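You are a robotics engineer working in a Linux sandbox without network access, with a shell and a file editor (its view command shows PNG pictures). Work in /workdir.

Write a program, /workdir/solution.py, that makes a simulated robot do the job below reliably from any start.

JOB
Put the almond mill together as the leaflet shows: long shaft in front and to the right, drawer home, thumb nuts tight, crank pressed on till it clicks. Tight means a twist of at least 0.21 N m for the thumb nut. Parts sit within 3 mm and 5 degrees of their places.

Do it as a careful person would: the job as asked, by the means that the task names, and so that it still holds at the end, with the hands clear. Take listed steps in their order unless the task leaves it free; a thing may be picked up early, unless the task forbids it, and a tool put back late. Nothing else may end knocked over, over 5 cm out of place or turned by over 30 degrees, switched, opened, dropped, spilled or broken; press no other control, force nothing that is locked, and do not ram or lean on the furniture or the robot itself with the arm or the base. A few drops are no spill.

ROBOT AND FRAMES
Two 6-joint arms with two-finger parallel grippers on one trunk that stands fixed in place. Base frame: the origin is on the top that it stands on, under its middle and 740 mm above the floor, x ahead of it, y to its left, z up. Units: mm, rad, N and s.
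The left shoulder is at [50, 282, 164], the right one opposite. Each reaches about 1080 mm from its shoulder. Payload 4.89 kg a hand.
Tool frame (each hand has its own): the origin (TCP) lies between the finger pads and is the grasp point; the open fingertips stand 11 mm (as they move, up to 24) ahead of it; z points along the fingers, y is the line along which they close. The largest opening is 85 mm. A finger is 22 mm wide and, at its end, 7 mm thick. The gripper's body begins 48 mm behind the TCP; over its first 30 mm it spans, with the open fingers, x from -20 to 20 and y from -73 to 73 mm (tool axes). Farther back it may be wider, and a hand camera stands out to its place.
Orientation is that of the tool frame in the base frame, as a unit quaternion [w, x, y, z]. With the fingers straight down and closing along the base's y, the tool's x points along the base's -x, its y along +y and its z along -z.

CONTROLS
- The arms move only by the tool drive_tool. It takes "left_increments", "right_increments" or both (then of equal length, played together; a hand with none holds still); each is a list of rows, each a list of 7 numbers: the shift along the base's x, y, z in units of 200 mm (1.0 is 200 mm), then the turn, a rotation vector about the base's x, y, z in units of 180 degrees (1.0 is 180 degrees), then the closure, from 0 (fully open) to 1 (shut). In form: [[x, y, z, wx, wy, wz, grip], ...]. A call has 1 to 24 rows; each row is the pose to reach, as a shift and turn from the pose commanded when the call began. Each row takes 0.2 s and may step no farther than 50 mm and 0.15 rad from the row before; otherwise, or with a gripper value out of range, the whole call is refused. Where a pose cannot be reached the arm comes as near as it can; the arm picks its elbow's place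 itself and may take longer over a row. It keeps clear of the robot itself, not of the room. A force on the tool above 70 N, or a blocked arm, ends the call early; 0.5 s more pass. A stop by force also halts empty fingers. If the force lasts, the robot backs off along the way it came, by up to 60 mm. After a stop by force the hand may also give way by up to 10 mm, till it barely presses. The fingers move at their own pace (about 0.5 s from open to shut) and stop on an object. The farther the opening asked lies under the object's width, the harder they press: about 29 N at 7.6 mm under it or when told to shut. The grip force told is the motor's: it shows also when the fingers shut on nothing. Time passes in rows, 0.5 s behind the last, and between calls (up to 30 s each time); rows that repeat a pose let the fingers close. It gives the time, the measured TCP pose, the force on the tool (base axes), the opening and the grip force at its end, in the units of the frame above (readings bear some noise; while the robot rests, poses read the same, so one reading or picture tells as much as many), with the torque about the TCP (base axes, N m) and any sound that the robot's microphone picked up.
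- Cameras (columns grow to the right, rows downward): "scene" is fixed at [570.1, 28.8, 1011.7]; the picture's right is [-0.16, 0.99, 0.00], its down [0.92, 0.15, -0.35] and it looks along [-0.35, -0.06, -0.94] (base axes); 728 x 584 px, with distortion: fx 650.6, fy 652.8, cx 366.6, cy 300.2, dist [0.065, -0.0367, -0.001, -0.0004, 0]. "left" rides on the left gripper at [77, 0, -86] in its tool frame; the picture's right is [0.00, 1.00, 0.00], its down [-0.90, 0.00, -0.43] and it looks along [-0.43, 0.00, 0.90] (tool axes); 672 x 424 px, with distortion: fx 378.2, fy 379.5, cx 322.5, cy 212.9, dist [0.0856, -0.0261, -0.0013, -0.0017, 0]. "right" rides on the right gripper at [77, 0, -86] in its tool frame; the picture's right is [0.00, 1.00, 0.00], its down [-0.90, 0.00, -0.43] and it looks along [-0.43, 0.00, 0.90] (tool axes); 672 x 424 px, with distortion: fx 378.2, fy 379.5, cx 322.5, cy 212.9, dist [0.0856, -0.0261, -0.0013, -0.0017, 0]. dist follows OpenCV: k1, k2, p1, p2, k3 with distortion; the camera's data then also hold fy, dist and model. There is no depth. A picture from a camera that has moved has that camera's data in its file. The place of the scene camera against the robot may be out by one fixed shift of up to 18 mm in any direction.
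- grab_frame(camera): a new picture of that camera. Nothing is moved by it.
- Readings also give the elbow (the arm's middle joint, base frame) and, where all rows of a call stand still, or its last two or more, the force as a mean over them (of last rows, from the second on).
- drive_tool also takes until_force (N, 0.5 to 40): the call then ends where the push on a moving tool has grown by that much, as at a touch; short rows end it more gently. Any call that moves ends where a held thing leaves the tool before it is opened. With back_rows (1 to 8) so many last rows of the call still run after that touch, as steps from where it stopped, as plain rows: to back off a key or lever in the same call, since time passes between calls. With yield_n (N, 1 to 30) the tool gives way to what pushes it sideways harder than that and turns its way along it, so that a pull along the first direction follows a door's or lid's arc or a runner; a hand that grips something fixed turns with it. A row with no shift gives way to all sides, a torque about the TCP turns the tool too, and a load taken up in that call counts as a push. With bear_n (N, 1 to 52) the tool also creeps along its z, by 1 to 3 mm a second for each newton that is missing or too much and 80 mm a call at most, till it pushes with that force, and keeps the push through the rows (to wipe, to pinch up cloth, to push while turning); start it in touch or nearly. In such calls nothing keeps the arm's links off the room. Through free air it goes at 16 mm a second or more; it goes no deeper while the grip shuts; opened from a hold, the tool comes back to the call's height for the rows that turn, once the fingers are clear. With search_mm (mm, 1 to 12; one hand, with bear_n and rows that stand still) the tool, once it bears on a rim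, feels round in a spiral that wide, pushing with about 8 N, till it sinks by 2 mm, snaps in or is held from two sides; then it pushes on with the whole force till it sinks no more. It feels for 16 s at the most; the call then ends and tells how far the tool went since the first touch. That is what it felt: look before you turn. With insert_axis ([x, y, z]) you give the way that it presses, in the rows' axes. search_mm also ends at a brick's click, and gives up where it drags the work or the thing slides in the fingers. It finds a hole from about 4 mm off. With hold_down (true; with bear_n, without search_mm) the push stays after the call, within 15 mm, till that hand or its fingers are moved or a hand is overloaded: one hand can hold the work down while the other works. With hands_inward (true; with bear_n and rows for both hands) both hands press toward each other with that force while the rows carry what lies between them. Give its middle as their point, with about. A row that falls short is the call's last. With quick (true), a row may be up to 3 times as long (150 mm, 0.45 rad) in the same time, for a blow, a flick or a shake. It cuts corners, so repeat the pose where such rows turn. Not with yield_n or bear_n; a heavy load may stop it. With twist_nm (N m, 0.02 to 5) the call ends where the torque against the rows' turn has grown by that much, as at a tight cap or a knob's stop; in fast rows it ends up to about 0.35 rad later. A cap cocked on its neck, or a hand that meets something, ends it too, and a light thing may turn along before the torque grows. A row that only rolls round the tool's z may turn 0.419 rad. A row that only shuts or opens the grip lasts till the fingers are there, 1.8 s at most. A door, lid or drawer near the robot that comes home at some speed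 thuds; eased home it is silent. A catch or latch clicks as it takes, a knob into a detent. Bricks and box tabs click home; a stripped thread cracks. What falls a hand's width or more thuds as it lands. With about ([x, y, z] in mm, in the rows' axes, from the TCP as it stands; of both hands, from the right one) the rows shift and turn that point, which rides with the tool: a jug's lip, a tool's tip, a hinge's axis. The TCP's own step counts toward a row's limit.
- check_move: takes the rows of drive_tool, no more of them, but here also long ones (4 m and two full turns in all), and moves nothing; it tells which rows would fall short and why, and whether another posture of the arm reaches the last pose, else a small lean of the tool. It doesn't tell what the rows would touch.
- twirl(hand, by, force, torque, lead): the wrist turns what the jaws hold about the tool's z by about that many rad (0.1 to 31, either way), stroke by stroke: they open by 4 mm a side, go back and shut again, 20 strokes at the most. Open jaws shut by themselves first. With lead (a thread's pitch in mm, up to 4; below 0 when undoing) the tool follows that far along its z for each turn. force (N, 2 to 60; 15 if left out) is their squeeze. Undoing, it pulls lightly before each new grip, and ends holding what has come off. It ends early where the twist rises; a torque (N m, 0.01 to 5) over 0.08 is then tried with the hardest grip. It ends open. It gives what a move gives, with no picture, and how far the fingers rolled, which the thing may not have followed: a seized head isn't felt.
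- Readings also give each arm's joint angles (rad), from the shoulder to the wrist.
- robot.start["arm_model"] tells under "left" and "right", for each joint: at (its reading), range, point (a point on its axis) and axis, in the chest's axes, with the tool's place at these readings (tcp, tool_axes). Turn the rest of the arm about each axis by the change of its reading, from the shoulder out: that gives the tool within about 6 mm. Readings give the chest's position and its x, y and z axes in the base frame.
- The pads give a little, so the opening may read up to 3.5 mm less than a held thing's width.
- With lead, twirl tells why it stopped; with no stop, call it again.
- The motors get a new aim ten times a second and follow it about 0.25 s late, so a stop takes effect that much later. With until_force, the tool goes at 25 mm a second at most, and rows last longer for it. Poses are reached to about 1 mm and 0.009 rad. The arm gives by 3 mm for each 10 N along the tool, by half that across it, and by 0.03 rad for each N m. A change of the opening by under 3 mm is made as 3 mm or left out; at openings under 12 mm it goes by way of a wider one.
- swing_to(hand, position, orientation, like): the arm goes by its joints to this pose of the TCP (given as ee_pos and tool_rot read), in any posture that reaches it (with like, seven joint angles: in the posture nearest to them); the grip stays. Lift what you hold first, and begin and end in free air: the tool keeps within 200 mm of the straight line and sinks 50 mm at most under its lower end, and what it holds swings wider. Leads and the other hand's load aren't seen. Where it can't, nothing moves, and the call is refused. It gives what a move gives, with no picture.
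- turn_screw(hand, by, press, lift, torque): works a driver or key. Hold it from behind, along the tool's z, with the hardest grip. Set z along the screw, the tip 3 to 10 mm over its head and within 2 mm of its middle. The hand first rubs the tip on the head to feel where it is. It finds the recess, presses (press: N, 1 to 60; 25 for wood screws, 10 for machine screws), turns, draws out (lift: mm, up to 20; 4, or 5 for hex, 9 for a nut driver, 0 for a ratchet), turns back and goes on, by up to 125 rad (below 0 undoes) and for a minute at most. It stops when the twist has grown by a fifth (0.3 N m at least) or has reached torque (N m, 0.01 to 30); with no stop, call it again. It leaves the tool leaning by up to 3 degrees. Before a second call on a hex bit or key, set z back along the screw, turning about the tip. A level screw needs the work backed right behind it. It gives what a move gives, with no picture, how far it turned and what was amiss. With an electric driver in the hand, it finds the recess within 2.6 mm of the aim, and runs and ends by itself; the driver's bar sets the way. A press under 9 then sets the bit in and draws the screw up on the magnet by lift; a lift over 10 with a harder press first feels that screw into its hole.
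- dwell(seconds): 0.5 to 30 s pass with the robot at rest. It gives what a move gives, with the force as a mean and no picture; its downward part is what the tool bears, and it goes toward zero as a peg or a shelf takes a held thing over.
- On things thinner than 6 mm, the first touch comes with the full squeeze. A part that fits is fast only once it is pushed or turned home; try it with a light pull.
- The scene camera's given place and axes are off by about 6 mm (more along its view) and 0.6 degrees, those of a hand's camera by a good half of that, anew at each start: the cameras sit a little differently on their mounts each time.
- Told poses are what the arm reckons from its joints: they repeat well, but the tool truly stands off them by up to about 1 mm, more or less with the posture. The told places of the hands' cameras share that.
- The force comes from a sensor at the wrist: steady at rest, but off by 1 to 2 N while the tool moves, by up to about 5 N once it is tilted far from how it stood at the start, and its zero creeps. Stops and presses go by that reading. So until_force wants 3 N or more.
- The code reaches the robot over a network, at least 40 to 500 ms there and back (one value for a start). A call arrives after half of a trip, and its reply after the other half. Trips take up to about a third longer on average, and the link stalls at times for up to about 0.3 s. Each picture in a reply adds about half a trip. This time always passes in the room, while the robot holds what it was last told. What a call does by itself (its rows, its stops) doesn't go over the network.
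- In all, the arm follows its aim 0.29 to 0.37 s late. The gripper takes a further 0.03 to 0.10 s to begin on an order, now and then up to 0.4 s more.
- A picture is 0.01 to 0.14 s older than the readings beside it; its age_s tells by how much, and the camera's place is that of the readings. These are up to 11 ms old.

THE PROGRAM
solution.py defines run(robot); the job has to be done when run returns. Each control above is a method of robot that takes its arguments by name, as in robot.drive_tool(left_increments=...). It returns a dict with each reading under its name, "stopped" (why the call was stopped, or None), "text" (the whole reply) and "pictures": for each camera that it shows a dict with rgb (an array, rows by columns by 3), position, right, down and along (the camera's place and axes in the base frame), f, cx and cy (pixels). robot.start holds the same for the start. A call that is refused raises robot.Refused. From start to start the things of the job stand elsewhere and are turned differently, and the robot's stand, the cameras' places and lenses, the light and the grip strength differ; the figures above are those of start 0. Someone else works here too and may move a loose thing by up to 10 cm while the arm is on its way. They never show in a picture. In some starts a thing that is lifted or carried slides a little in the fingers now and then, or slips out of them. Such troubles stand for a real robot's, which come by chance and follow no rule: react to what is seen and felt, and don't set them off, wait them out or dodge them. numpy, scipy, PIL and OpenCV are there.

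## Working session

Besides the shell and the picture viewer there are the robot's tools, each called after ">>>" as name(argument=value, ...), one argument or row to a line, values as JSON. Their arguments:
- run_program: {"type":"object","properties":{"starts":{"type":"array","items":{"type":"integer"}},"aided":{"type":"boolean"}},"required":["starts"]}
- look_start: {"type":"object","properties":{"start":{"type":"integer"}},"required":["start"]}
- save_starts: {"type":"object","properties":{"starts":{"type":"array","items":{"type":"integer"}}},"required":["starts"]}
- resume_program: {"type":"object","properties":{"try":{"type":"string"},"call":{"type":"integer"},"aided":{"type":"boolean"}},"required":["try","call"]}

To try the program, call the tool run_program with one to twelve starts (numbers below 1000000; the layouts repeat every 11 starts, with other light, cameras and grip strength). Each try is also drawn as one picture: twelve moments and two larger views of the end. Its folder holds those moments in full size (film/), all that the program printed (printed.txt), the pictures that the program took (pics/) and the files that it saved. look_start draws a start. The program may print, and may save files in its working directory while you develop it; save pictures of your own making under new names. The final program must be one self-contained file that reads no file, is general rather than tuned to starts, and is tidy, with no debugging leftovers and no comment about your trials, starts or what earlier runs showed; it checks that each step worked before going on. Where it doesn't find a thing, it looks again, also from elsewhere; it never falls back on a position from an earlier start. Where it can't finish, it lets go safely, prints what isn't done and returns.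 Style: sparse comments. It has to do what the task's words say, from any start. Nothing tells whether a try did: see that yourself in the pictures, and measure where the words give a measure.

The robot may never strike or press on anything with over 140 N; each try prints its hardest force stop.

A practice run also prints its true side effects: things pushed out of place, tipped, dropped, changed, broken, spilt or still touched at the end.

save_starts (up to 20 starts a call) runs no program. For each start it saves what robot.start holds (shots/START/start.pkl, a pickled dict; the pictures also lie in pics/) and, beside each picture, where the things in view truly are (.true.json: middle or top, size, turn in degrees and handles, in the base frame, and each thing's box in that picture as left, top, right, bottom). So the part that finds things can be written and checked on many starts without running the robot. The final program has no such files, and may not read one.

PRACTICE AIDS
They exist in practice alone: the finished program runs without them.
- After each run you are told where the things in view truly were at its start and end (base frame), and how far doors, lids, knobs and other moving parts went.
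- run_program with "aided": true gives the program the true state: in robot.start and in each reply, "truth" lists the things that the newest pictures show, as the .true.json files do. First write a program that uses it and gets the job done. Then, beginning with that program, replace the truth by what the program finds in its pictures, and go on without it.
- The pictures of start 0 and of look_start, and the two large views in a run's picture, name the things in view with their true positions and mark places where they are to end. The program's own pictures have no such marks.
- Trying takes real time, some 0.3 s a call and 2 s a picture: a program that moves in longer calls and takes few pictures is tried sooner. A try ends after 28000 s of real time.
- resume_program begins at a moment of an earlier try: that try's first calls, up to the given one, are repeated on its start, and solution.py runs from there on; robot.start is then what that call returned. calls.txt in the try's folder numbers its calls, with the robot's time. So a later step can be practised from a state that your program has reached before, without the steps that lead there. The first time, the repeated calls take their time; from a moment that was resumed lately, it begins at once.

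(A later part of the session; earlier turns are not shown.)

```bash
cd /workdir && cat src/e_motion.py
```

```text
# ---------------------------------------------------------------- moving

ROOM = np.array([[-280.0, -760.0, -2.5], [570.0, 760.0, 1500.0]])
KERBS = [(Shape([box('unseen', (-300, 600), (s * 520, s * 800), (0, 140)),
                 box('unseen', (330, 600), (s * 440, s * 800), (0, 290))]), np.eye(4)) for s in (-1, 1)]
LEVERS = np.array([500.0, 500.0, 420.0, 260.0, 260.0, 100.0])
MARGIN, ARM_MARGIN = 14.0, 22.0
ROW_MM, ROW_RAD, ROWS = 40.0, 0.12, 24


class NoWay(Failed):
    """The arm cannot get there; it has not moved."""


class Lost(Failed):
    """A part is nowhere to be seen."""


def between(a, b, step):
    return np.linspace(a, b, int(np.abs(b - a) @ LEVERS / step) + 2)


def carried(width, part=None, hold=None):
    """Points on the gripper and its load, in the tool frame."""
    points = Gripper.at(width).points
    return np.r_[points, apply(hold, KINDS[part].points)] if part else points


class Space:
    """What one arm has to keep clear of: the room, the things, itself and the idle arm."""

    def __init__(self, side, things, idle_joints):
        self.side = side
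        self.idle, tools = links(next(s for s in INWARD if s != side), idle_joints)
        self.things = things + POST + KERBS + [(Gripper.at(OPEN).whole, tools[0])]

    def clearance(self, joints, points, more=()):
        """For each row of joint angles, how near the arm and these points of the tool come to anything.

        The links are known less well than the tool, so their distances count for less.
        """
        arm, tools = links(self.side, joints)
        balls, radii = link_balls(arm[3:])
        tips = points @ tools[:, :3, :3].transpose(0, 2, 1) + tools[:, None, :3, 3]
        spots, sizes = np.concatenate([balls, tips], 1), np.r_[radii, np.zeros(len(points))]
        limit = np.minimum(np.minimum(spots - ROOM[0], ROOM[1] - spots).min(2), sizes + 3 * MARGIN)
        room = nearness(spots, [*self.things, *more], limit)
        upper, flange, tool = (part.min(1) for part in np.split(room - sizes, [len(link_balls(arm[3:8])[1]), len(radii)], 1))
        wrist, wrist_radii = link_balls(arm[6:])
        arms = [(link_distance(link, balls) - radii).min(1) for link in self.idle]
        arms += [(link_distance(link, wrist) - wrist_radii).min(1) - 11 for link in arm[:3]]
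        arms += [link_distance(link, tips[:, ::4]).min(1) for link in arm[:6]]
        arms += [link_distance(link, tips[:, ::4]).min(1) - 8 for link in self.idle]
        return np.min([np.maximum(upper - 18, upper / 3 - 3), flange - 6, tool, np.min(arms, 0) - ARM_MARGIN], axis=0)

    def room(self, tools, points, more=()):
        """The least clearance over these tool poses; -inf where one is out of reach or the wrist would wind round."""
        joints = [reach(self.side, tool) for tool in tools]
        if any(q is None for q in joints) or np.abs(np.diff(joints, axis=0)).max(initial=0) > 2:
            return -np.inf
        return self.clearance(np.array(joints), points, more).min()


class Hand:
    """One arm: its readings, its camera's mount, and the part it holds with that part's pose in the tool frame."""

    def __init__(self, side):
        self.side, self.closure, self.mount = side, 0.0, np.eye(4)
        self.part = self.hold = self.span = None

    def read(self, reply):
        self.tool = shift(reply[self.side + '_ee_pos'])
        self.tool[:3, :3] = Rotation.from_quat(np.roll(reply[self.side + '_tool_rot'], -1)).as_matrix()
        self.joints = np.delete(np.array(reply[self.side + '_joint angles'], float), 2)
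        self.width = float(reply[self.side + '_gripper_width'])
        self.force = np.array(reply[self.side + '_contact_force'], float)
        self.torque = np.array(reply[self.side + '_wrist_torque'], float)

    def mirrored(self, point):
        """A point given for the left side, on this hand's side."""
        return np.array(point, float) * (1, -INWARD[self.side], 1)

    def parked(self, park):
        return shift(self.mirrored(park)) @ DOWN

    def body(self, own_view=False):
        gripper = Gripper.at(self.width)
        return [(arm_shape(self.side, self.joints), np.eye(4)), (gripper.fingers if own_view else gripper.whole, self.tool)]


class Cell:
    """The robot among the things it knows of."""

    def __init__(self, robot):
        self.robot, self.poses, self.done = robot, {}, []
        self.hands = [Hand(side) for side in INWARD]
        self.unseen = [(Shape([box('unseen', (250, 700), (-350, 350), (0, 270))]), np.eye(4))]
        self.tried, self.retreat, self.origin = [], None, None
        self.note(robot.start)

    def note(self, reply):
        for hand in self.hands:
            hand.read(reply)
            if hand.part:
                self.poses[hand.part] = hand.tool @ hand.hold
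        return reply

    def other(self, hand):
        return self.hands[hand is self.hands[0]]

    def things(self, *but):
        return [(KINDS[name].shape, pose) for name, pose in self.poses.items() if name not in but]

    def space(self, hand, *but):
        return Space(hand.side, self.things(hand.part, *but) + self.unseen, self.other(hand).joints)

    def view(self, hand=None):
        """A new picture from a hand's camera, or from the scene camera."""
        camera = hand.side if hand else 'scene'
        blockers = POST + [part for h in self.hands for part in h.body(h is hand)]
        return View(self.robot.grab_frame(camera=camera)['pictures'][camera], blockers, hand.mount if hand else np.eye(4))

    def drive(self, hand, poses, **options):
        """Takes the tool through these poses; returns why it was stopped, or None."""
        for first in range(0, len(poses), ROWS):
            rows = [[*((pose[:3, 3] - hand.tool[:3, 3]) / 200).tolist(), *(rotvec(pose @ inv(hand.tool)) / PI).tolist(),
                     hand.closure] for pose in poses[first:first + ROWS]]
            try:
                self.reply = self.note(self.robot.drive_tool(**{hand.side + '_increments': rows}, **options))
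            except self.robot.Refused as refusal:
                raise Failed(f'a move was refused: {refusal}') from refusal
            if hand.part and (hand.width < 0.5 * hand.span or 'left the tool' in str(self.reply['stopped'])):
                name, hand.part = hand.part, None
                raise Failed(f'the {name} slipped out of the hand')
            if self.reply['stopped']:
                return self.reply['stopped']
        return None

    def line(self, hand, goal, step=20.0, **options):
        far, angle = gap(hand.tool, goal)
        count = int(max(far / step, angle / ROW_RAD * ROW_MM / max(step, 20))) + 1
        return self.drive(hand, [blend(hand.tool, goal, (k + 1) / count) for k in range(count)], **options)

    def grip(self, hand, width):
        hand.closure = float(np.clip(1 - width / OPEN, 0, 1))
        self.drive(hand, [hand.tool])

    def route(self, hand, goal):
        """Joint angles through which the arm gets to the goal's with room to spare: two trees grow till they meet."""
        space, points = self.space(hand), carried(hand.width, hand.part, hand.hold)
        ends = np.array([hand.joints, goal])
        at_ends, end_tools = space.clearance(ends, points), links(hand.side, ends)[1]
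        if space.clearance(goal, carried(hand.width))[0] < -1:
            raise NoWay(f'the {hand.side} hand has no room there')

        def free(joints):
            away = norm(links(hand.side, joints)[1][:, None, :3, 3] - end_tools[:, :3, 3], axis=2)
            need = np.minimum((at_ends - 1 + 0.05 * np.maximum(away - 25, 0)).min(1), MARGIN)
            return space.clearance(joints, points) >= need

        def targets():
            yield goal
            for height, tool in product(range(30, 240, 30), end_tools):
                yield reach(hand.side, shift(height * Z) @ tool)
            rng = np.random.default_rng(0)
            for scatter in np.linspace(60, 300, 250):
                tool = tool_at(hand.side, ends[0] + np.clip(rng.uniform(-0.3, 1.3), 0, 1) * (goal - ends[0]))
                offset = scatter * rng.uniform(0.2, 1) * (0.6 * rng.normal(size=3) + 0.5 * Z)
                yield reach(hand.side, shift(offset) @ tool @ turn(rng.normal(size=3) * scatter / 1000))

        def grow(paths, target):
            path = min(paths, key=lambda p: norm((p[-1] - target) * LEVERS))
            way = between(path[-1], target, 12)
            blocked = np.flatnonzero(~free(way))
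            if not len(blocked):
                paths.append(path + [target])
                return paths[-1]
            if blocked[0] > 3:
                paths.append(path + [way[blocked[0] - 3]])
            return None

        trees = [[[end]] for end in ends]
        for target in targets():
            there, back = (grow(tree, target) for tree in trees) if target is not None else (None, None)
            if there and back:
                path, corners = there + back[-2::-1], [ends[0]]
                while len(path) > 1:
                    k = next(k for k in range(len(path) - 1, 0, -1) if k == 1 or free(between(path[0], path[k], 12)).all())
                    path = path[k:]
                    corners.append(path[0])
                return corners
        raise NoWay(f'the {hand.side} arm has no free way')

    def travel(self, hand, goal):
        joints = reach(hand.side, goal)
        if joints is None:
            raise NoWay(f'the {hand.side} arm cannot reach that far')
        corners, poses = self.route(hand, joints), []
        for a, b in zip(corners, corners[1:]):
            tools = links(hand.side, between(a, b, 3))[1]
            effort = np.cumsum([0] + [np.max(np.divide(gap(A, B), (ROW_MM, ROW_RAD))) for A, B in zip(tools, tools[1:])])
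            paces = np.r_[0.4, np.ones(int(effort[-1])), 0.4]
            poses += [tools[k] for k in np.searchsorted(effort, np.cumsum(paces) / paces.sum() * effort[-1] - 1e-9)]
        first, last = hand.tool[:3, 3] - tool_at(hand.side, corners[0])[:3, 3], goal[:3, 3] - poses[-1][:3, 3]
        poses = [shift(offset) @ pose for offset, pose in zip(np.linspace(first, last, len(poses)), poses)]
        stopped = self.drive(hand, poses)
        if stopped or gap(hand.tool, goal)[0] > 8:
            raise Failed(f'the {hand.side} arm was held up: {stopped}')
```

```bash
cd /workdir && cat src/f_plan.py src/g_look.py
```

```text
# ---------------------------------------------------------------- grasps and seats

THREAD, NUT_WIDTH, DRAWER_GAP = 7.0, 27.6, 19.5
BACK_OFF, LIFT, SPREAD, AMPLE, SCANT, SNUG = 60.0, 20.0, 14.0, 5.0, 1.0, 2.4
PICK_LEAN, LAY_LEAN, SEAT_LEAN = np.radians((76, 50, 91))
PARKS = ((330, 310, 330), (430, 400, 400), (350, 490, 440), (380, 180, 600))


def backed(tool):
    return [tool @ shift(-d * Z) for d in np.linspace(0, BACK_OFF, 4)]


def lean(tool):
    return np.arccos(np.clip(-tool[2, 2], -1, 1))


def tipping(pose):
    return PI - lean(pose)


class Grasp:
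    """A pinch about a point of a part, from above but tilted about the closing line; the tips go depth past the point."""

    def __init__(self, point, closing, tilt, width, depth, cost=0.0):
        z = apply(turn(tilt * closing), -Z)
        self.tool = frame(point + (depth - fingertip(width)) * z, np.cross(closing, z), closing, z)
        self.width, self.cost, self.seats = width, cost, []


class Step:
    """How a part goes in. In the mill's frame: its home, the seats at which it is let go, and its hover
    offset from them. There each finger opens by play, and can hope for no more room than ample.
    Spare grasps only serve to move it on the table. It may spin about its axis, if it has one."""

    def __init__(self, home, seats, hover, grasps, play, ample=AMPLE, spare=(), base='mill', axis=None, skew=0.07, near=6.0):
        self.home, self.seats, self.hover, self.grasps, self.near = home, seats, hover, grasps, near
        self.play, self.ample, self.spare, self.base, self.axis, self.skew = play, ample, list(spare), base, axis, skew
        for grasp in grasps:
            grasp.seats = sorted((s for s in seats if lean(s @ grasp.tool) < SEAT_LEAN), key=lambda s: lean(s @ grasp.tool))

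    def takes(self, pose, slack=0.0):
        """Whether a pose in the mill's frame is home, give or take some slack."""
        if self.axis is None:
            angle = min(gap(pose, seat)[1] for seat in self.seats)
        else:
            angle = min(norm((pose - seat)[:3, :3] @ self.axis) for seat in self.seats)
        return gap(pose, self.home)[0] < SNUG + slack and angle < self.skew


def tilts(most=180, step=10):
    return np.radians(np.arange(-most, min(most + 1, 180), step))


def both(axis):
    return axis, -axis


def drawer_step():
    ends = [Grasp(np.array([x, y, 41.4]), c, t, 3.4, 14, abs(x) / 20) for x in (0, -15, 15) for y in (50.1, -50.1)
            for c in both(Y) for t in tilts(15, 5)]
    walls = [Grasp(point + 41.4 * Z, c, t, 3.4, 14) for point in (-39 * X, 39 * X, 50.1 * Y)
             for c in both(unit(point)) for t in tilts(45, 15)]
    return Step(shift((0, 0.4, FLOOR)), [shift((0, -DRAWER_GAP, FLOOR))], 130 * Z, ends, 4.5, 2.5, walls)


def roller_step(y, ends):
    home = shift((0, y, SHAFT_Z))
    return Step(home, [home @ yaw @ turn(t * X) for yaw in yaws(ends) for t in tilts(step=20)], 48 * Z,
                [Grasp(0 * X, c, t, 49.8, -9) for c in both(X) for t in tilts()], 3, 2.2, axis=X)


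def hopper_step():
    home = shift(WALL_TOP * Z)
    walls = [Grasp(s * 43.5 * Y + 49 * Z, c, t, 3, 4) for s in (-1, 1) for c in both(Y) for t in tilts(30, 15)]
    return Step(home, [home @ yaw for yaw in yaws(2)], 34 * Z,
                [Grasp(49 * Z, c, t, 56.2, 8) for c in both(X) for t in tilts(60)], 7, spare=walls)


def nut_grasp(closing, tilt=0.0):
    return Grasp((12.5 if abs(tilt) < 2 else 8.5) * Z, closing, tilt, NUT_WIDTH, 3)


def nut_step(x):
    home = shift((x, 0, WALL_TOP + PLATE))
    return Step(home, [shift(THREAD * Z) @ home @ yaw for yaw in yaws(12)], 25 * Z,
                [nut_grasp(yaw[:3, 0], t) for yaw in yaws(24) for t in tilts(step=15)], 5, axis=Z, skew=0.2, near=3)


def crank_step():
    """Held by the faces of its arm, so that the push does not rest on friction."""
    home = shift((90.3, -SLOT_Y, SHAFT_Z))
    arm = [Grasp(np.array([18.1, y, 0]), c, t, 5, 4.5 * np.cos(t) ** 2, (y - 23) / 2)
           for y in (23, 26, 30) for c in both(X) for t in tilts()]
    ends = [Grasp(np.array([x, y, 0]), c, t, width, 3, 1)
            for x, y, width in ((1, 0, 18), (42, 60.3, 16.6)) for c in both(Y) for t in tilts()]
    return Step(home, [home @ turn(t * X) for t in tilts(step=15)], 28 * X, arm, 4, 4, ends, 'long roller', X)


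def lid_step():
    home = shift((WALL_TOP + HOPPER_HEIGHT - 6) * Z)
    knob = [Grasp(27 * Z, yaw[:3, 0], t, 18.4, 6) for yaw in yaws(24) for t in tilts(60, 15)]
    board = [Grasp(np.array([0, y, 9]), c, t, 60.4, 3) for y in (-33, 33) for c in both(X) for t in tilts()]
    return Step(home, [home @ yaw for yaw in yaws(2)], 22 * Z, knob, 7, spare=board, base='hopper', near=3)


STEPS = {'drawer': drawer_step(), 'long roller': roller_step(-SLOT_Y, 1), 'short roller': roller_step(SLOT_Y, 2),
         'hopper': hopper_step(), 'first nut': nut_step(-STUD_X), 'second nut': nut_step(STUD_X),
         'crank': crank_step(), 'lid': lid_step()}


class Crew:
    """A working hand, with the other one parked."""

    def __init__(self, hand, idle, park, things):
        self.hand, self.idle, self.park, self.cost = hand, idle, idle.parked(park), 1.5 * (park != PARKS[0])
        self.space = Space(hand.side, things, reach(idle.side, self.park))

    def strain(self, pose):
        return self.cost + norm(pose[:2, 3] - shoulder(self.hand.side)[:2]) / 200


def all_crews(hands, things):
    return [Crew(hand, idle, park, things) for park in PARKS for hand, idle in (hands, hands[::-1])]


class Move:
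    """A part's way from where it lies to a seat in the mill's frame, or else to a spot on the table."""

    def __init__(self, cost=np.inf, room=0.0, crew=None, grasp=None, seat=None, spot=None):
        self.cost, self.room, self.crew, self.grasp, self.seat, self.spot = cost, room, crew, grasp, seat, spot


class Planner:
    """Chooses the hand, the grasp and the way for one part."""

    def __init__(self, name, poses, hands, tried):
        self.name, self.kind, self.step, self.mill = name, KINDS[name], STEPS[name], poses['mill']
        self.things = [(KINDS[other].shape, pose) for other, pose in poses.items() if other != name]
        self.crews, self.tried, self.known, self.hard = all_crews(hands, self.things), tried, {}, set()

    def once(self, question, pose, *details):
        """The answer to a question about a pose, worked out only once."""
        key = question, (pose.round(2) + 0.0).tobytes(), details
            self.known[key] = question(pose, *details)

    def room_for_fingers(self, pose, grasp):
        points = apply(pose @ grasp.tool, carried(grasp.width + SPREAD))
        return nearness(points, self.things + POST + [(self.kind.shape, pose)], np.minimum(points[:, 2] - ROOM[0, 2], AMPLE)).min()

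    def room_to_pick(self, pose, crew, grasp):
        tool, room = pose @ grasp.tool, self.once(self.room_for_fingers, pose, grasp)
        if room > SCANT:
            room = crew.space.room(backed(tool), carried(grasp.width + SPREAD), [(self.kind.shape, pose)])
        if room > SCANT:
            room = min(room, crew.space.room([tool, shift(LIFT * Z) @ tool], carried(grasp.width)))
        return min(room, AMPLE)

    def room_to_seat(self, tool, crew, width):
        points, placed = carried(width + 2 * self.step.play), self.mill @ tool
        room = crew.space.room([placed], points)
        if room > SCANT:
            way = [self.mill @ shift(share * self.step.hover) @ tool for share in np.linspace(0, 1, 6)]
            room = crew.space.room(way + backed(placed), points)
        return room

    def seating(self, crew, grasp, limit):
        """The best seat for a grasp among those that cost less than a limit, and its cost."""
        best = None
        for seat in grasp.seats:
            cost = 2 * lean(seat @ grasp.tool)
            room = self.once(self.room_to_seat, seat @ grasp.tool, crew, grasp.width) if cost < limit else 0
            cost += 3 * max(self.step.ample - room, 0)
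            if room > SCANT and cost < limit:
                best, limit = seat, cost
        return best, limit

    def ranked(self, pose, crews, grasps):
        """Pairs of crew and grasp, the cheapest first; grasps like those that were tried here before cost more."""
        tried = [(hand, tool) for hand, at, tool in self.tried if gap(at, pose)[0] < 10]
        tools = [(grasp, pose @ grasp.tool) for grasp in grasps if lean(pose @ grasp.tool) < PICK_LEAN]
        pairs = [(grasp.cost + 2 * lean(tool) + crew.strain(pose) +
                  6 * sum(hand is crew.hand and gap(tool, other)[1] < 0.6 for hand, other in tried), crew, grasp)
                 for crew in crews for grasp, tool in tools]
        return sorted(pairs, key=lambda p: p[0])

    def direct(self, pose, crew_count=None):
        best = Move()
        for cost, crew, grasp in self.ranked(pose, self.crews[:crew_count], [g for g in self.step.grasps if g.seats]):
            if cost > best.cost - 1:
                break
            room = self.room_to_pick(pose, crew, grasp)
            cost += 2 * (AMPLE - room)
            seat, extra = self.seating(crew, grasp, best.cost - cost) if room > SCANT else (None, 0)
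            if seat is not None:
                best = Move(cost + extra, room, crew, grasp, seat)
        return best

    def places(self, pose, hand):
        """Open parts of the table between the robot and the farthest part, those near a hand and a pose first."""
        farthest = max(at[0, 3] for shape, at in self.things if shape.radius < 200)
        grid = np.array(list(product(np.arange(20, farthest + 1, 15), np.arange(-330, 331, 15), [10])))
        room = nearness(grid, self.things + POST, np.min([norm((grid - shoulder(s))[:, :2], axis=1) for s in INWARD], axis=0) - 140)
        far = norm(grid - pose[:3, 3], axis=1) + norm(grid - shoulder(hand.side), axis=1)
        chosen = []
        for k in np.argsort(far / 8 - np.minimum(room, 90)):
            if room[k] > 30 and all(norm(grid[k] - c) > 45 for c in chosen):
                chosen.append(grid[k] * (1, 1, 0))
        return chosen[:12]

    def is_free(self, spot):
        return nearness(apply(spot, self.kind.points), self.things + POST, 12).min() > 10

    def spots(self, rest, tool, places):
        """Free poses on the table for a part held at some tool pose, tipped from a rest as far as the hand needs it."""
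        way = turn(unit(np.cross((rest @ tool)[:3, 2], -Z)) * max(lean(rest @ tool) - LAY_LEAN, 0)) @ rest
        way = shift(-np.r_[apply(way, self.kind.shape.middle)[:2], self.kind.shape.lowest(way)]) @ way
        spots = (shift(place) @ yaw @ way for place in places for yaw in yaws(8))
        return (spot for spot in spots if self.once(self.is_free, spot))

    def landing(self, pose, crew, grasp, room, choosy):
        """Another spot for a part; if choosy, one from which it goes in or where it lies much more upright."""
        for rest in (np.eye(4), pose)[:1 + (tipping(pose) > 0.3)]:
            tipped = lean(rest @ grasp.tool) > LAY_LEAN + 0.01
            for spot in self.spots(rest, grasp.tool, self.once(self.places, pose, crew.hand)):
                if tipped and tipping(spot) > tipping(pose) - 1.5:
                    break
                key = spot.round(1).tobytes()
                if (key in self.hard if choosy else gap(spot, pose)[0] < 60) or self.room_to_pick(spot, crew, grasp) < room:
                    continue
                if tipped or not choosy or self.direct(spot, 2).room > AMPLE / 2:
                    return spot
                self.hard.add(key)
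        return None

    def detour(self, pose, least, choosy):
        """A move with more than the least room, to a better spot on the table."""
        best = Move()
        for cost, crew, grasp in self.ranked(pose, self.crews, self.step.grasps + self.step.spare):
            if cost > best.cost - 1:
                break
            room = self.room_to_pick(pose, crew, grasp)
            cost += 2 * (AMPLE - room)
            if room > least and cost < best.cost:
                spot = self.landing(pose, crew, grasp, min(room, AMPLE / 2), choosy)
                best = best if spot is None else Move(cost, room, crew, grasp, spot=spot)
        return best

    def plan(self, pose):
        direct = self.direct(pose)
        move = self.detour(pose, direct.room + SCANT, True) if direct.room < 2 else direct
        move = move if move.crew else direct if direct.crew else self.detour(pose, SCANT, False)
        if not move.crew:
            raise NoWay(f'no hand has room to take the {self.name}')
        return move


# ---------------------------------------------------------------- looking for things

SURVEYS = ((((330, 190, 410), (170, 60, 0)), ((300, 200, 410), (240, 220, 0))),
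           (((360, 130, 450), (100, 0, 0)), ((230, 230, 450), (300, 0, 0))))
SWEEP = list(product((60, 230, 400), (-300, -110, 110, 300), [20]))
SURE, PLAIN = 0.4, 0.72


class Scout(Cell):
    """Finds the things with the hands' cameras."""

    def park(self, hand, pose=None):
        pose = hand.parked(PARKS[0]) if pose is None else pose
        if gap(hand.tool, pose)[0] > 20:
            self.travel(hand, pose)

    def vantages(self, hand, target, distance, leans, slant):
        """Tool poses in free air from which the hand's camera sees the target, the nearest first."""
        space, found = self.space(hand), []
        screens = POST + self.other(hand).body()
        mill = [(KINDS['mill'].shape, self.poses['mill'])]
        screens += mill if nearness(target[None], mill, 20)[0] > 15 else []
        for tilt, bearing in product(np.radians(leans), yaws(12)):
            eye = target + distance * apply(bearing @ turn(tilt * Y), Z)
            for roll in yaws(8):
                tool = aim(eye, target, apply(bearing @ roll, X)) @ inv(CAMERA)
                joints = reach(hand.side, tool) if lean(tool) < slant else None
                if joints is None or space.clearance(joints, carried(hand.width))[0] < MARGIN + 4:
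                    continue
                if not any(shape.hides(apply(inv(pose), eye), apply(inv(pose), target[None]), -12)[0]
                           for shape, pose in screens + [(arm_shape(hand.side, joints), np.eye(4))]):
                    found.append((norm((joints - hand.joints) * LEVERS), tool))
        return [tool for _, tool in sorted(found, key=lambda f: f[0])]

    def tour(self, hand, target, count, distance=270, leans=(10, 30, 50), slant=PI / 3):
        """Pictures of a target from unlike sides."""
        self.park(self.other(hand))
        tools, visited = self.vantages(hand, target, distance, leans, slant), []
        for _ in range(min(len(tools), count + 3)):
            tools.sort(key=lambda tool: -min([gap(tool, v)[1] for v in visited] + [1.6]))
            try:
                self.travel(hand, tools.pop(0))
            except Failed:
                continue
            visited.append(hand.tool)
            yield self.view(hand)
            if len(visited) == count:
                return

    def nearest_first(self, point):
        return sorted(self.hands, key=lambda hand: norm(point - shoulder(hand.side)))

    def looks(self, target, count):
        """Ever more pictures of a target, from one hand and then from the other."""
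        views = []
        for hand in self.nearest_first(target):
            for view in self.tour(hand, target, count):
                views.append(view)
                yield views

    def pictures(self, target, distance):
        tours = (self.tour(hand, target, 3, distance) for hand in self.nearest_first(target))
        return list(islice(chain.from_iterable(tours), 3))

    def find_mill(self):
        shots = []
        for survey in SURVEYS:
            for eye, target in survey:
                for hand in self.hands:
                    self.travel(hand, aim(hand.mirrored(eye), hand.mirrored(target), -X) @ inv(CAMERA))
                shots += [(hand, self.view(hand)) for hand in self.hands]
            mill, support = search_mill([view for _, view in shots])
            log('mill', mill[:3, 3], support)
            if support > 0.25:
                self.poses['mill'] = mill
                return shots
        raise Failed('the mill was not found')

    def survey(self):
        shots = self.find_mill()
        views, mill = [view for _, view in shots], self.poses['mill']
        leaflet = search_leaflet(mill, views + [self.view()])
        if leaflet is None:
            self.unseen = [(Shape([box('unseen', (-330, 330), (150, 400), (0, 270))]), mill)]
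        else:
            self.poses['leaflet'], self.unseen = leaflet, []
        for hand in self.hands:
            own = [view for h, view in shots if h is hand]
            own += self.tour(hand, apply(mill, 70 * Z), 3, 250, (15, 25), 0.3)
            hand.mount, self.poses['mill'] = calibrate(own, hand.tool, self.poses['mill'])
            log('mount', hand.side, hand.mount[:3, 3], 'mill', self.poses['mill'][:3, 3])
            for view in own:
                view.camera = view.told @ hand.mount
        names = ('drawer', 'short roller', 'long roller', 'hopper', 'lid', 'roller rest', 'crank', 'first nut', 'second nut')
        for name in names:
            kind = KINDS[name.replace('long', 'short')]
            pose, support = search(kind.shape, kind.rests[0], views, self.things(), AREA)
            log('search', name, None if pose is None else (pose[:3, 3], round(np.degrees(rotvec(pose)[2]))), round(support, 2))
            if support > SURE:
                self.poses[name] = pose
        for name in names:
            if name in STEPS and name not in self.poses:
                self.find(name)
        self.tell_rollers()

    def spot(self, name, target, guesses, distance):
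        """Takes pictures of a place and searches them for a part, however it lies."""
        kind, views = KINDS[name.replace('long', 'short')], self.pictures(target, distance)
        area = [(c - 0.6 * distance, c + 0.6 * distance) for c in target[:2]]
        pose, support = search_fallen(kind, views, self.things(name), area, guesses) if len(views) > 1 else (None, 0)
        log('spot', name, target, len(views), None if pose is None else (apply(pose, kind.shape.middle), round(np.degrees(tipping(pose))), round(kind.shape.lowest(pose), 1)), round(support, 2))
        return pose, support

    def find(self, name):
        """Looks for a part below where it was last, then all over the table; in doubt, again from nearer."""
        shape, last = KINDS[name].shape, [self.poses[name]] if name in self.poses else []
        targets = [np.array(place, float) for place in SWEEP] + [apply(self.poses['mill'], 140 * Z)]
        for pose in last:
            drop = apply(pose, shape.middle) - np.outer(np.arange(0, 1000, 5), Z)
            below = drop[np.argmax(above(drop, self.things(name)) < 22)]
            targets = [below] + sorted(targets, key=lambda target: norm((target - below)[:2]))
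        for target in targets:
            pose, support = self.spot(name, target, last, 270)
            if support > SURE / 2 and (support < PLAIN or norm(pose[:3, 3] - target) > 80):
                pose, support = self.spot(name, apply(pose, shape.middle), [pose], min(160 + 2 * shape.radius, 270))
            if support > SURE + 0.05:
                self.poses[name] = pose
                return
        raise Lost(f'the {name} was not found')

    def tell_rollers(self):
        """Makes sure which of the loose rollers has the long shaft, and at which end."""
        names, shape = ('long roller', 'short roller'), KINDS['short roller'].shape
        rollers, others, support = [self.poses[name] for name in names], self.things(*names), np.zeros(4)
        for views in self.looks(np.mean([roller[:3, 3] for roller in rollers], 0), 3):
            rollers = [fit(shape, roller, views, others, (3, 3, 1, 1e-4, 1e-4, 0.03), slack=SLACK)[0] for roller in rollers]
            ends = [roller @ yaw for roller in rollers for yaw in yaws(2)]
            support = np.array([long_shaft(end, views, others + [(shape, roller) for roller in rollers]) for end in ends])
            log('long ends', np.round(support, 2))
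            if support.max() > max(SURE, 1.8 * np.sort(support)[-2]):
                break
        if support.max() < max(0.25, 1.2 * np.sort(support)[-2]):
            raise Failed('the long shaft could not be told')
        self.poses['long roller'], self.poses['short roller'] = ends[support.argmax()], rollers[1 - support.argmax() // 2]
```

```bash
cd /workdir && cat src/h_job.py
```

```text
# ---------------------------------------------------------------- the job

TRIES, TIGHT, SWING, STROKES, NUT_OPENING = 12, 0.25, 0.95, 50, 35.0


class Job(Scout):

    def open_at(self, hand, tool, width):
        """Goes to a pose with the narrower of the two openings, and then sets the new one."""
        if width < hand.width - 3:
            self.grip(hand, width)
        self.travel(hand, tool)
        if width > hand.width + 2:
            self.grip(hand, width)

    def release(self, hand, play):
        hand.part = None
        self.grip(hand, min(hand.width + 2 * play, OPEN))
        self.line(hand, hand.tool @ shift(-BACK_OFF * Z), 10)

    def touch(self, hand, tool, step, force):
        """Goes to a pose unless something is felt first; returns how far short the tool stopped."""
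        way = unit(tool[:3, 3] - hand.tool[:3, 3])
        self.line(hand, tool, step, until_force=force)
        return (tool - hand.tool)[:3, 3] @ way

    def glance(self, hand, name, spread, spans):
        """A loose part's pose in a new picture; None if it is not there, unchanged if that place is hidden."""
        shape, view, things = KINDS[name].shape, self.view(hand), self.things(name)
        pose, support = fit(shape, self.poses[name], [view], things, spread, spans)
        log('glance', name, round(hand.width, 1), (pose - self.poses[name])[:3, 3], round(np.degrees(gap(pose, self.poses[name])[1]), 1), round(support, 2))
        if not view.shows(shape, self.poses[name], things):
            return self.poses[name]
        return pose if support > SURE else None

    def pick(self, name, move):
        """Takes hold of a part; gives False if it does not lie quite where the move was planned for."""
        hand, grasp, planned = move.crew.hand, move.grasp, self.poses[name]
        self.tried.append((hand, planned, planned @ grasp.tool))
        self.park(move.crew.idle, move.crew.park)
        self.open_at(hand, backed(planned @ grasp.tool)[-1], grasp.width + SPREAD)
        pose = self.glance(hand, name, (10, 10, 1, 1e-4, 1e-4, 0.2), (9, 5, 3, 2))
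        if pose is None:
            raise Failed(f'the {name} is not where it was')
        self.poses[name], tool = pose, pose @ grasp.tool
        if gap(tool, planned @ grasp.tool)[0] > 6 or gap(pose, planned)[1] > 0.1:
            self.tried.pop()
            return False
        self.line(hand, backed(tool)[-1])
        self.retreat = hand, hand.tool
        if self.touch(hand, tool, 4, 8) > 2 or gap(hand.tool, tool)[0] > 3:
            raise Failed(f'the hand did not get round the {name}')
        self.grip(hand, 0)
        held = self.glance(hand, name, (4, 4, 0.4, 1e-4, 1e-4, 0.1), (14, 9, 5, 3, 2, 2))
        if abs(hand.width - grasp.width) > min(4, grasp.width / 2) or held is None or gap(held, pose)[0] > 5:
            if hand.width > 1:
                self.grip(hand, hand.width + SPREAD)
            raise Failed(f'the fingers missed the {name}')
        hand.part, hand.hold, hand.span = name, inv(hand.tool) @ held, hand.width
        self.origin, self.retreat = held, None
        self.line(hand, shift(LIFT * Z) @ hand.tool, 8)
        return True

    def check_hold(self, hand, view):
        """Follows the held part if it has slid or swung in the fingers."""
        name, closing = hand.part, hand.tool[:3, 1]
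        shape, things, level = KINDS[name].shape, self.things(name), unit(np.cross(closing, Z))
        axes, pinch = frame(0 * Z, level, closing, np.cross(level, closing)), shift((fingertip(hand.width) - 6) * Z)
        pose, support = fit(shape, self.poses[name], [view], things, (0.5, 0.5, 3, 0.02, 0.04, 0.01), (9, 5, 3, 2, 2), axes)
        swung = [hand.tool @ pinch @ turn(a * Y) @ inv(pinch) @ hand.hold for a in (tilts(90, 15) if support < 0.6 else [0])]
        other = max((fit(shape, guess, [view], things, (6, 0.7, 8, 0.02, 0.3, 0.04), (22, 14, 9, 5, 3, 2, 2), axes) for guess in swung),
                    key=lambda f: f[1])
        log('  held', *[(((inv(hand.tool) @ f[0]) - hand.hold)[:3, 3], np.degrees(rotvec(inv(hand.tool) @ f[0] @ inv(hand.hold))), round(float(f[1]), 2)) for f in ((pose, support), other)])
        if other[1] > support + 0.1:
            pose, support = other
        moved = gap(pose, self.poses[name])
        if support > 0.3 and np.any(np.greater(moved, (0.5, 0.008))):
            self.poses[name], hand.hold = pose, inv(hand.tool) @ pose
        if support < 0.3 or moved[1] > 0.4:
            raise Failed(f'the {name} does not sit right in the fingers')

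    def set_down(self, hand, spot):
        name, tool = hand.part, spot @ inv(hand.hold)
        self.travel(hand, shift(2 * LIFT * Z) @ tool)
        self.touch(hand, shift(-4 * Z) @ tool, 2, 5)
        self.release(hand, SPREAD / 2)
        self.poses[name] = spot

    def put_back(self, hand):
        """Sets the held part down where it came from, or else on any free spot."""
        planner, tool = Planner(hand.part, self.poses, self.hands, []), inv(hand.hold)
        places, points = planner.places(self.origin, hand), carried(hand.width + SPREAD)
        was = [self.origin] if self.origin[2, 3] < 35 else []
        for spot in chain(was, *(planner.spots(rest, tool, places) for rest in was + [np.eye(4)])):
            if lean(spot @ tool) < PICK_LEAN and self.space(hand).room(backed(spot @ tool), points) > 0:
                try:
                    return self.set_down(hand, spot)
                except NoWay:
                    continue
        raise NoWay(f'there is no place for the {hand.part}')

    def frame_of(self, name, views):
        """The mill's frame as it follows from the thing that a part sits on, seen in these pictures."""
        base, mill = STEPS[name].base, self.poses['mill']
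        seen, support = fit(KINDS['mill'].shape, mill, views, self.things('mill'), (2, 2, 1, 0.003, 0.003, 0.006), (6, 3, 2, 2))
        log('  mill', (seen - mill)[:3, 3], round(support, 2))
        seen = seen if support > 0.3 else mill
        if base != 'mill':
            home = seen @ STEPS[base].home
            pose, support = fit(KINDS[base].shape, home, views, self.things(base), (1, 1, 0.5, 1e-4, 0.003, 0.008), (4, 3, 2, 2), seen)
            log('  base', (inv(home) @ pose)[:3, 3], np.degrees(rotvec(inv(home) @ pose)), round(support, 2))
            seen = pose @ inv(STEPS[base].home) if support > 0.3 else seen
        return seen

    def line_up(self, hand, seat):
        """Hovers the held part over its seat, judged with both in one picture; returns the mill's frame."""
        for _ in range(4):
            view = self.view(hand)
            self.check_hold(hand, view)
            mill = self.frame_of(hand.part, [view])
            tool = mill @ shift(STEPS[hand.part].hover) @ seat @ inv(hand.hold)
            settled = gap(hand.tool @ hand.hold, tool @ hand.hold)[0] < 0.8
            if self.space(hand).room([tool, mill @ seat @ inv(hand.hold)], carried(hand.width)) < -1.5:
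                raise Failed(f'the {hand.part} has slid too far in the fingers')
            self.line(hand, tool, 10)
            if settled:
                break
        return mill

    def feed(self, hand, goal, way):
        """Brings the held part to its goal by touch; returns how far short it stays."""
        tool = goal @ inv(hand.hold)
        far = gap(hand.tool, tool)[0]
        if self.touch(hand, shift(-4 * way) @ tool, max(2, far / 35), 6) < 1.5:
            self.touch(hand, shift(3 * way) @ tool, 1, 5)
        return (tool - hand.tool)[:3, 3] @ way

    def feel_round(self, hand, goal, way, force):
        """Lets a part that is caught on a rim find its way in; returns how far short it stays."""
        self.drive(hand, [hand.tool] * 2, bear_n=force, search_mm=3, insert_axis=way.tolist())
        return (goal - hand.tool @ hand.hold)[:3, 3] @ way

    def press(self, hand, way):
        """Pushes in small steps, then eases off; tells whether the part clicked home."""
        start, slack = hand.tool, hand.force
        for pushed in np.arange(1.5, 18, 1.5):
            self.drive(hand, [shift(1.5 * way) @ hand.tool])
            push, gone = (slack - hand.force) @ way, (hand.tool - start)[:3, 3] @ way
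            log('  press', pushed, round(push, 1), round(gone, 1), hand.force, hand.torque, hand.width, self.reply.get('heard'))
            clicked = any(word in str(self.reply.get('heard')) for word in ('snap', 'click'))
            if clicked or push > 35 or gone > 7:
                break
        self.drive(hand, [shift((gone - pushed) * way) @ hand.tool])
        return clicked

    def seat(self, hand, seat):
        name, step = hand.part, STEPS[hand.part]
        self.travel(hand, self.poses['mill'] @ shift(step.hover) @ seat @ inv(hand.hold))
        for attempt in range(3):
            mill = self.line_up(hand, seat)
            goal, way = mill @ seat, -mill[:3, :3] @ unit(step.hover)
            self.retreat = hand, hand.tool
            short = self.feed(hand, goal, way)
            if short > 3:
                short = self.feel_round(hand, goal, way, 10)
            log('seat', name, 'short', round(short, 1), (inv(goal) @ hand.tool @ hand.hold)[:3, 3], hand.force)
            if short < step.near and (name != 'crank' or self.press(hand, way)):
                self.retreat = None
                self.release(hand, step.play)
                self.poses[name] = self.poses['mill'] @ seat
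                return
            self.back_out()
        raise Failed(f'the {name} does not go in')

    def back_out(self):
        if self.retreat:
            (hand, tool), self.retreat = self.retreat, None
            self.line(hand, tool, 5)

    def choose(self, runs, width, *but):
        """Of several runs of tool poses, the one that leaves a hand the most room."""
        crews = all_crews(self.hands, self.things(*but))
        rated = [(2 * min(crew.space.room(backed(run[0]) + run, carried(width)), AMPLE), crew, run) for crew in crews for run in runs]
        room, crew, run = max(rated, key=lambda r: r[0] - r[1].strain(r[2][0]) - gap(r[1].hand.tool, r[2][0])[0] / 200
                              - gap(r[1].hand.tool, r[2][0])[1] / 3)
        log('choose', crew.hand.side, room / 2)
        if room < 0:
            raise NoWay('no hand has room')
        self.park(crew.idle, crew.park)
        self.open_at(crew.hand, backed(run[0])[-1], width)
        self.retreat = crew.hand, crew.hand.tool
        return crew.hand, run

    def push_drawer(self):
        """Pushes the drawer home with shut fingers, by its back wall or by its knob."""
        drawer, home = self.poses['drawer'], self.poses['mill'] @ STEPS['drawer'].home
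        runs = [[at @ Grasp(np.array([0, y, z]), c, 0, 0, 12).tool for at, y in ((drawer, touch - 9), (home, touch))]
                for touch, z in ((35.6, 41.4), (-84.8, 28)) for c in both(Y)]
        hand, (start, end) = self.choose(runs, 0, 'drawer')
        if self.touch(hand, start, 4, 6) > 2:
            raise Failed('the fingers did not get to the drawer')
        short = self.touch(hand, shift(6 * home[:3, 1]) @ end, 1.5, 5)
        log('drawer pushed', round(short, 1), hand.force)
        self.line(hand, shift(-5 * home[:3, 1]) @ hand.tool)
        self.line(hand, shift(BACK_OFF * Z) @ hand.tool, 10)
        self.retreat, self.poses['drawer'] = None, home
        return hand

    def rolls(self, hand, angle):
        return [hand.tool @ turn(a * Z) for a in np.linspace(0, angle, int(abs(angle) / 0.4) + 2)[1:]]

    def regrip(self, hand, start):
        """Rolls back and takes a new grip on the nut, giving way to the side force of the last one."""
        pushed = hand.force
        self.grip(hand, NUT_OPENING)
        back = self.rolls(hand, rotvec(inv(hand.tool) @ start)[2])
        self.drive(hand, back + [shift(np.clip(0.1 * (pushed - hand.force), -1, 1) * (1, 1, 0)) @ back[-1]])
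        self.grip(hand, 0)
        if abs(hand.width - NUT_WIDTH) > 4:
            self.grip(hand, NUT_OPENING)
            raise Failed('the fingers missed the nut')

    def pull_tight(self, hand):
        """Turns on in small steps, each read at rest; tells whether the twist got high enough."""
        slack, most = hand.torque, 0
        for _ in range(12):
            self.drive(hand, self.rolls(hand, 0.05))
            most = max(most, (slack - hand.torque) @ hand.tool[:3, 2])
            log('  pull', round((slack - hand.torque) @ hand.tool[:3, 2], 2), hand.force)
            if most > 1.25 * TIGHT:
                break
        return most > TIGHT

    def tighten(self, name):
        """Runs a nut down in strokes that keep the fingers clear of the hopper, then pulls it tight."""
        home = self.poses['mill'] @ STEPS[name].home
        sweeps = [[home @ nut_grasp(c).tool @ turn(a * Z) for a in (0, -SWING, SWING)] for c in both(Y)]
        hand, (tool, *_) = self.choose(sweeps, NUT_OPENING, name)
        tool = self.frame_of(name, [self.view(hand)]) @ inv(self.poses['mill']) @ tool
        self.line(hand, backed(tool)[-1])
        if self.touch(hand, tool, 4, 8) > 2:
            raise Failed(f'the hand did not get round the {name}')
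        stiff = False
        for _ in range(STROKES):
            self.regrip(hand, tool @ turn(-SWING * Z))
            if stiff and self.pull_tight(hand):
                self.grip(hand, NUT_OPENING)
                self.back_out()
                self.poses[name] = home
                return hand
            slack = hand.torque
            stiff = not stiff and (self.drive(hand, self.rolls(hand, 2 * SWING), twist_nm=TIGHT / 2) is not None
                                   or (slack - hand.torque) @ tool[:3, 2] > TIGHT / 2)
            log('  stroke', stiff, round(hand.width, 1), round((slack - hand.torque) @ tool[:3, 2], 2), hand.force, (inv(tool) @ hand.tool)[:3, 3])
        self.grip(hand, NUT_OPENING)
        raise Failed(f'the {name} does not get tight')

    def fasten(self, name):
        """What a part needs after it is let go; returns the hand that did it, if any."""
        if name == 'drawer':
            return self.push_drawer()
        return self.tighten(name) if 'nut' in name else None

    def measure(self, name, views):
        """Where a part that has been put in sits in the mill's frame, and the support for that."""
        guess, axis = inv(self.poses['mill']) @ self.poses[name], STEPS[name].axis
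        mill = fit(KINDS['mill'].shape, self.poses['mill'], views, self.things('mill'), (2, 2, 1, 0.003, 0.003, 0.006), (6, 3, 2, 2))[0]
        swings = np.arange(0, 2 * PI, PI / 12) if name == 'crank' else [0]
        spread = np.r_[3, 3, 1, 0.05 - 0.0499 * (axis if axis is not None and name != 'crank' else np.zeros(3))]
        fits = [fit(KINDS[name].shape, mill @ guess @ turn(a * X), views, self.things(name), spread, (9, 5, 3, 2, 2), mill) for a in swings]
        pose, support = max(fits, key=lambda f: f[1])
        return inv(mill) @ pose, support

    def sits_right(self, name, hand):
        """Checks a part from where the hand stands, and in doubt from other sides."""
        first = [self.view(hand)]
        for more in chain([[]], self.looks(apply(self.poses[name], KINDS[name].shape.middle), 2)):
            pose, support = self.measure(name, first + more)
            log('check', name, (pose - STEPS[name].home)[:3, 3], np.degrees(rotvec(inv(self.poses[name]) @ self.poses['mill'] @ pose)), round(support, 2))
            if support > SURE and STEPS[name].takes(pose):
                return True
            if support > SURE and len(more) > 1:
                self.poses[name] = self.poses['mill'] @ pose
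                return False
        raise Failed(f'the {name} is not in its place')

    def is_in(self, name):
        step = STEPS[name]
        return step.takes(inv(self.poses['mill']) @ self.poses[name], gap(step.seats[0], step.home)[0])

    def bring(self, name):
        """One move of a part toward its seat; returns the hand that made it."""
        move = Planner(name, self.poses, self.hands, self.tried).plan(self.poses[name])
        hand = move.crew.hand
        log('plan', name, hand.side, move.crew.park[:3, 3], 'room', round(move.room, 1), 'lean', round(np.degrees(lean(self.poses[name] @ move.grasp.tool))),
            ('spot', move.spot[:2, 3], round(np.degrees(tipping(move.spot)))) if move.seat is None else round(np.degrees(lean(move.seat @ move.grasp.tool))))
        if self.pick(name, move):
            if move.seat is None:
                self.set_down(hand, move.spot)
                self.find(name)
            else:
                self.seat(hand, move.seat)
        return hand

    def let_go(self):
        """Draws back from whatever was begun, and sets a held part down."""
        self.back_out()
        for hand in self.hands:
            if hand.part:
                self.put_back(hand)

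    def install(self, name):
        hand, unsure = self.hands[0], False
        for _ in range(TRIES):
            try:
                if unsure:
                    self.let_go()
                    self.find(name)
                    if name == 'long roller' and not self.is_in(name):
                        self.tell_rollers()
                    unsure = False
                if not self.is_in(name):
                    hand = self.bring(name)
                if self.is_in(name):
                    hand = self.fasten(name) or hand
                    if self.sits_right(name, hand):
                        self.done.append(name)
                        return
            except Lost:
                raise
            except Failed as trouble:
                print(f'Trying again: {trouble}.')
                unsure = True
        raise Failed(f'the {name} could not be put in')

    def leave(self):
        """Lets go of whatever is held and takes both hands clear."""
        for act, *details in [(self.let_go,)] + [(self.park, hand) for hand in self.hands]:
            try:
                act(*details)
            except Failed as trouble:
                print(f'While leaving: {trouble}.')


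def run(robot):
    job = Job(robot)
    try:
        job.survey()
        for name in STEPS:
            job.install(name)
    except Failed as trouble:
        print(f'Stopped: {trouble}.')
    job.leave()
    missing = [name for name in STEPS if name not in job.done]
    print(f'Not done: {", ".join(missing)}.' if missing else 'The almond mill is together.')
```

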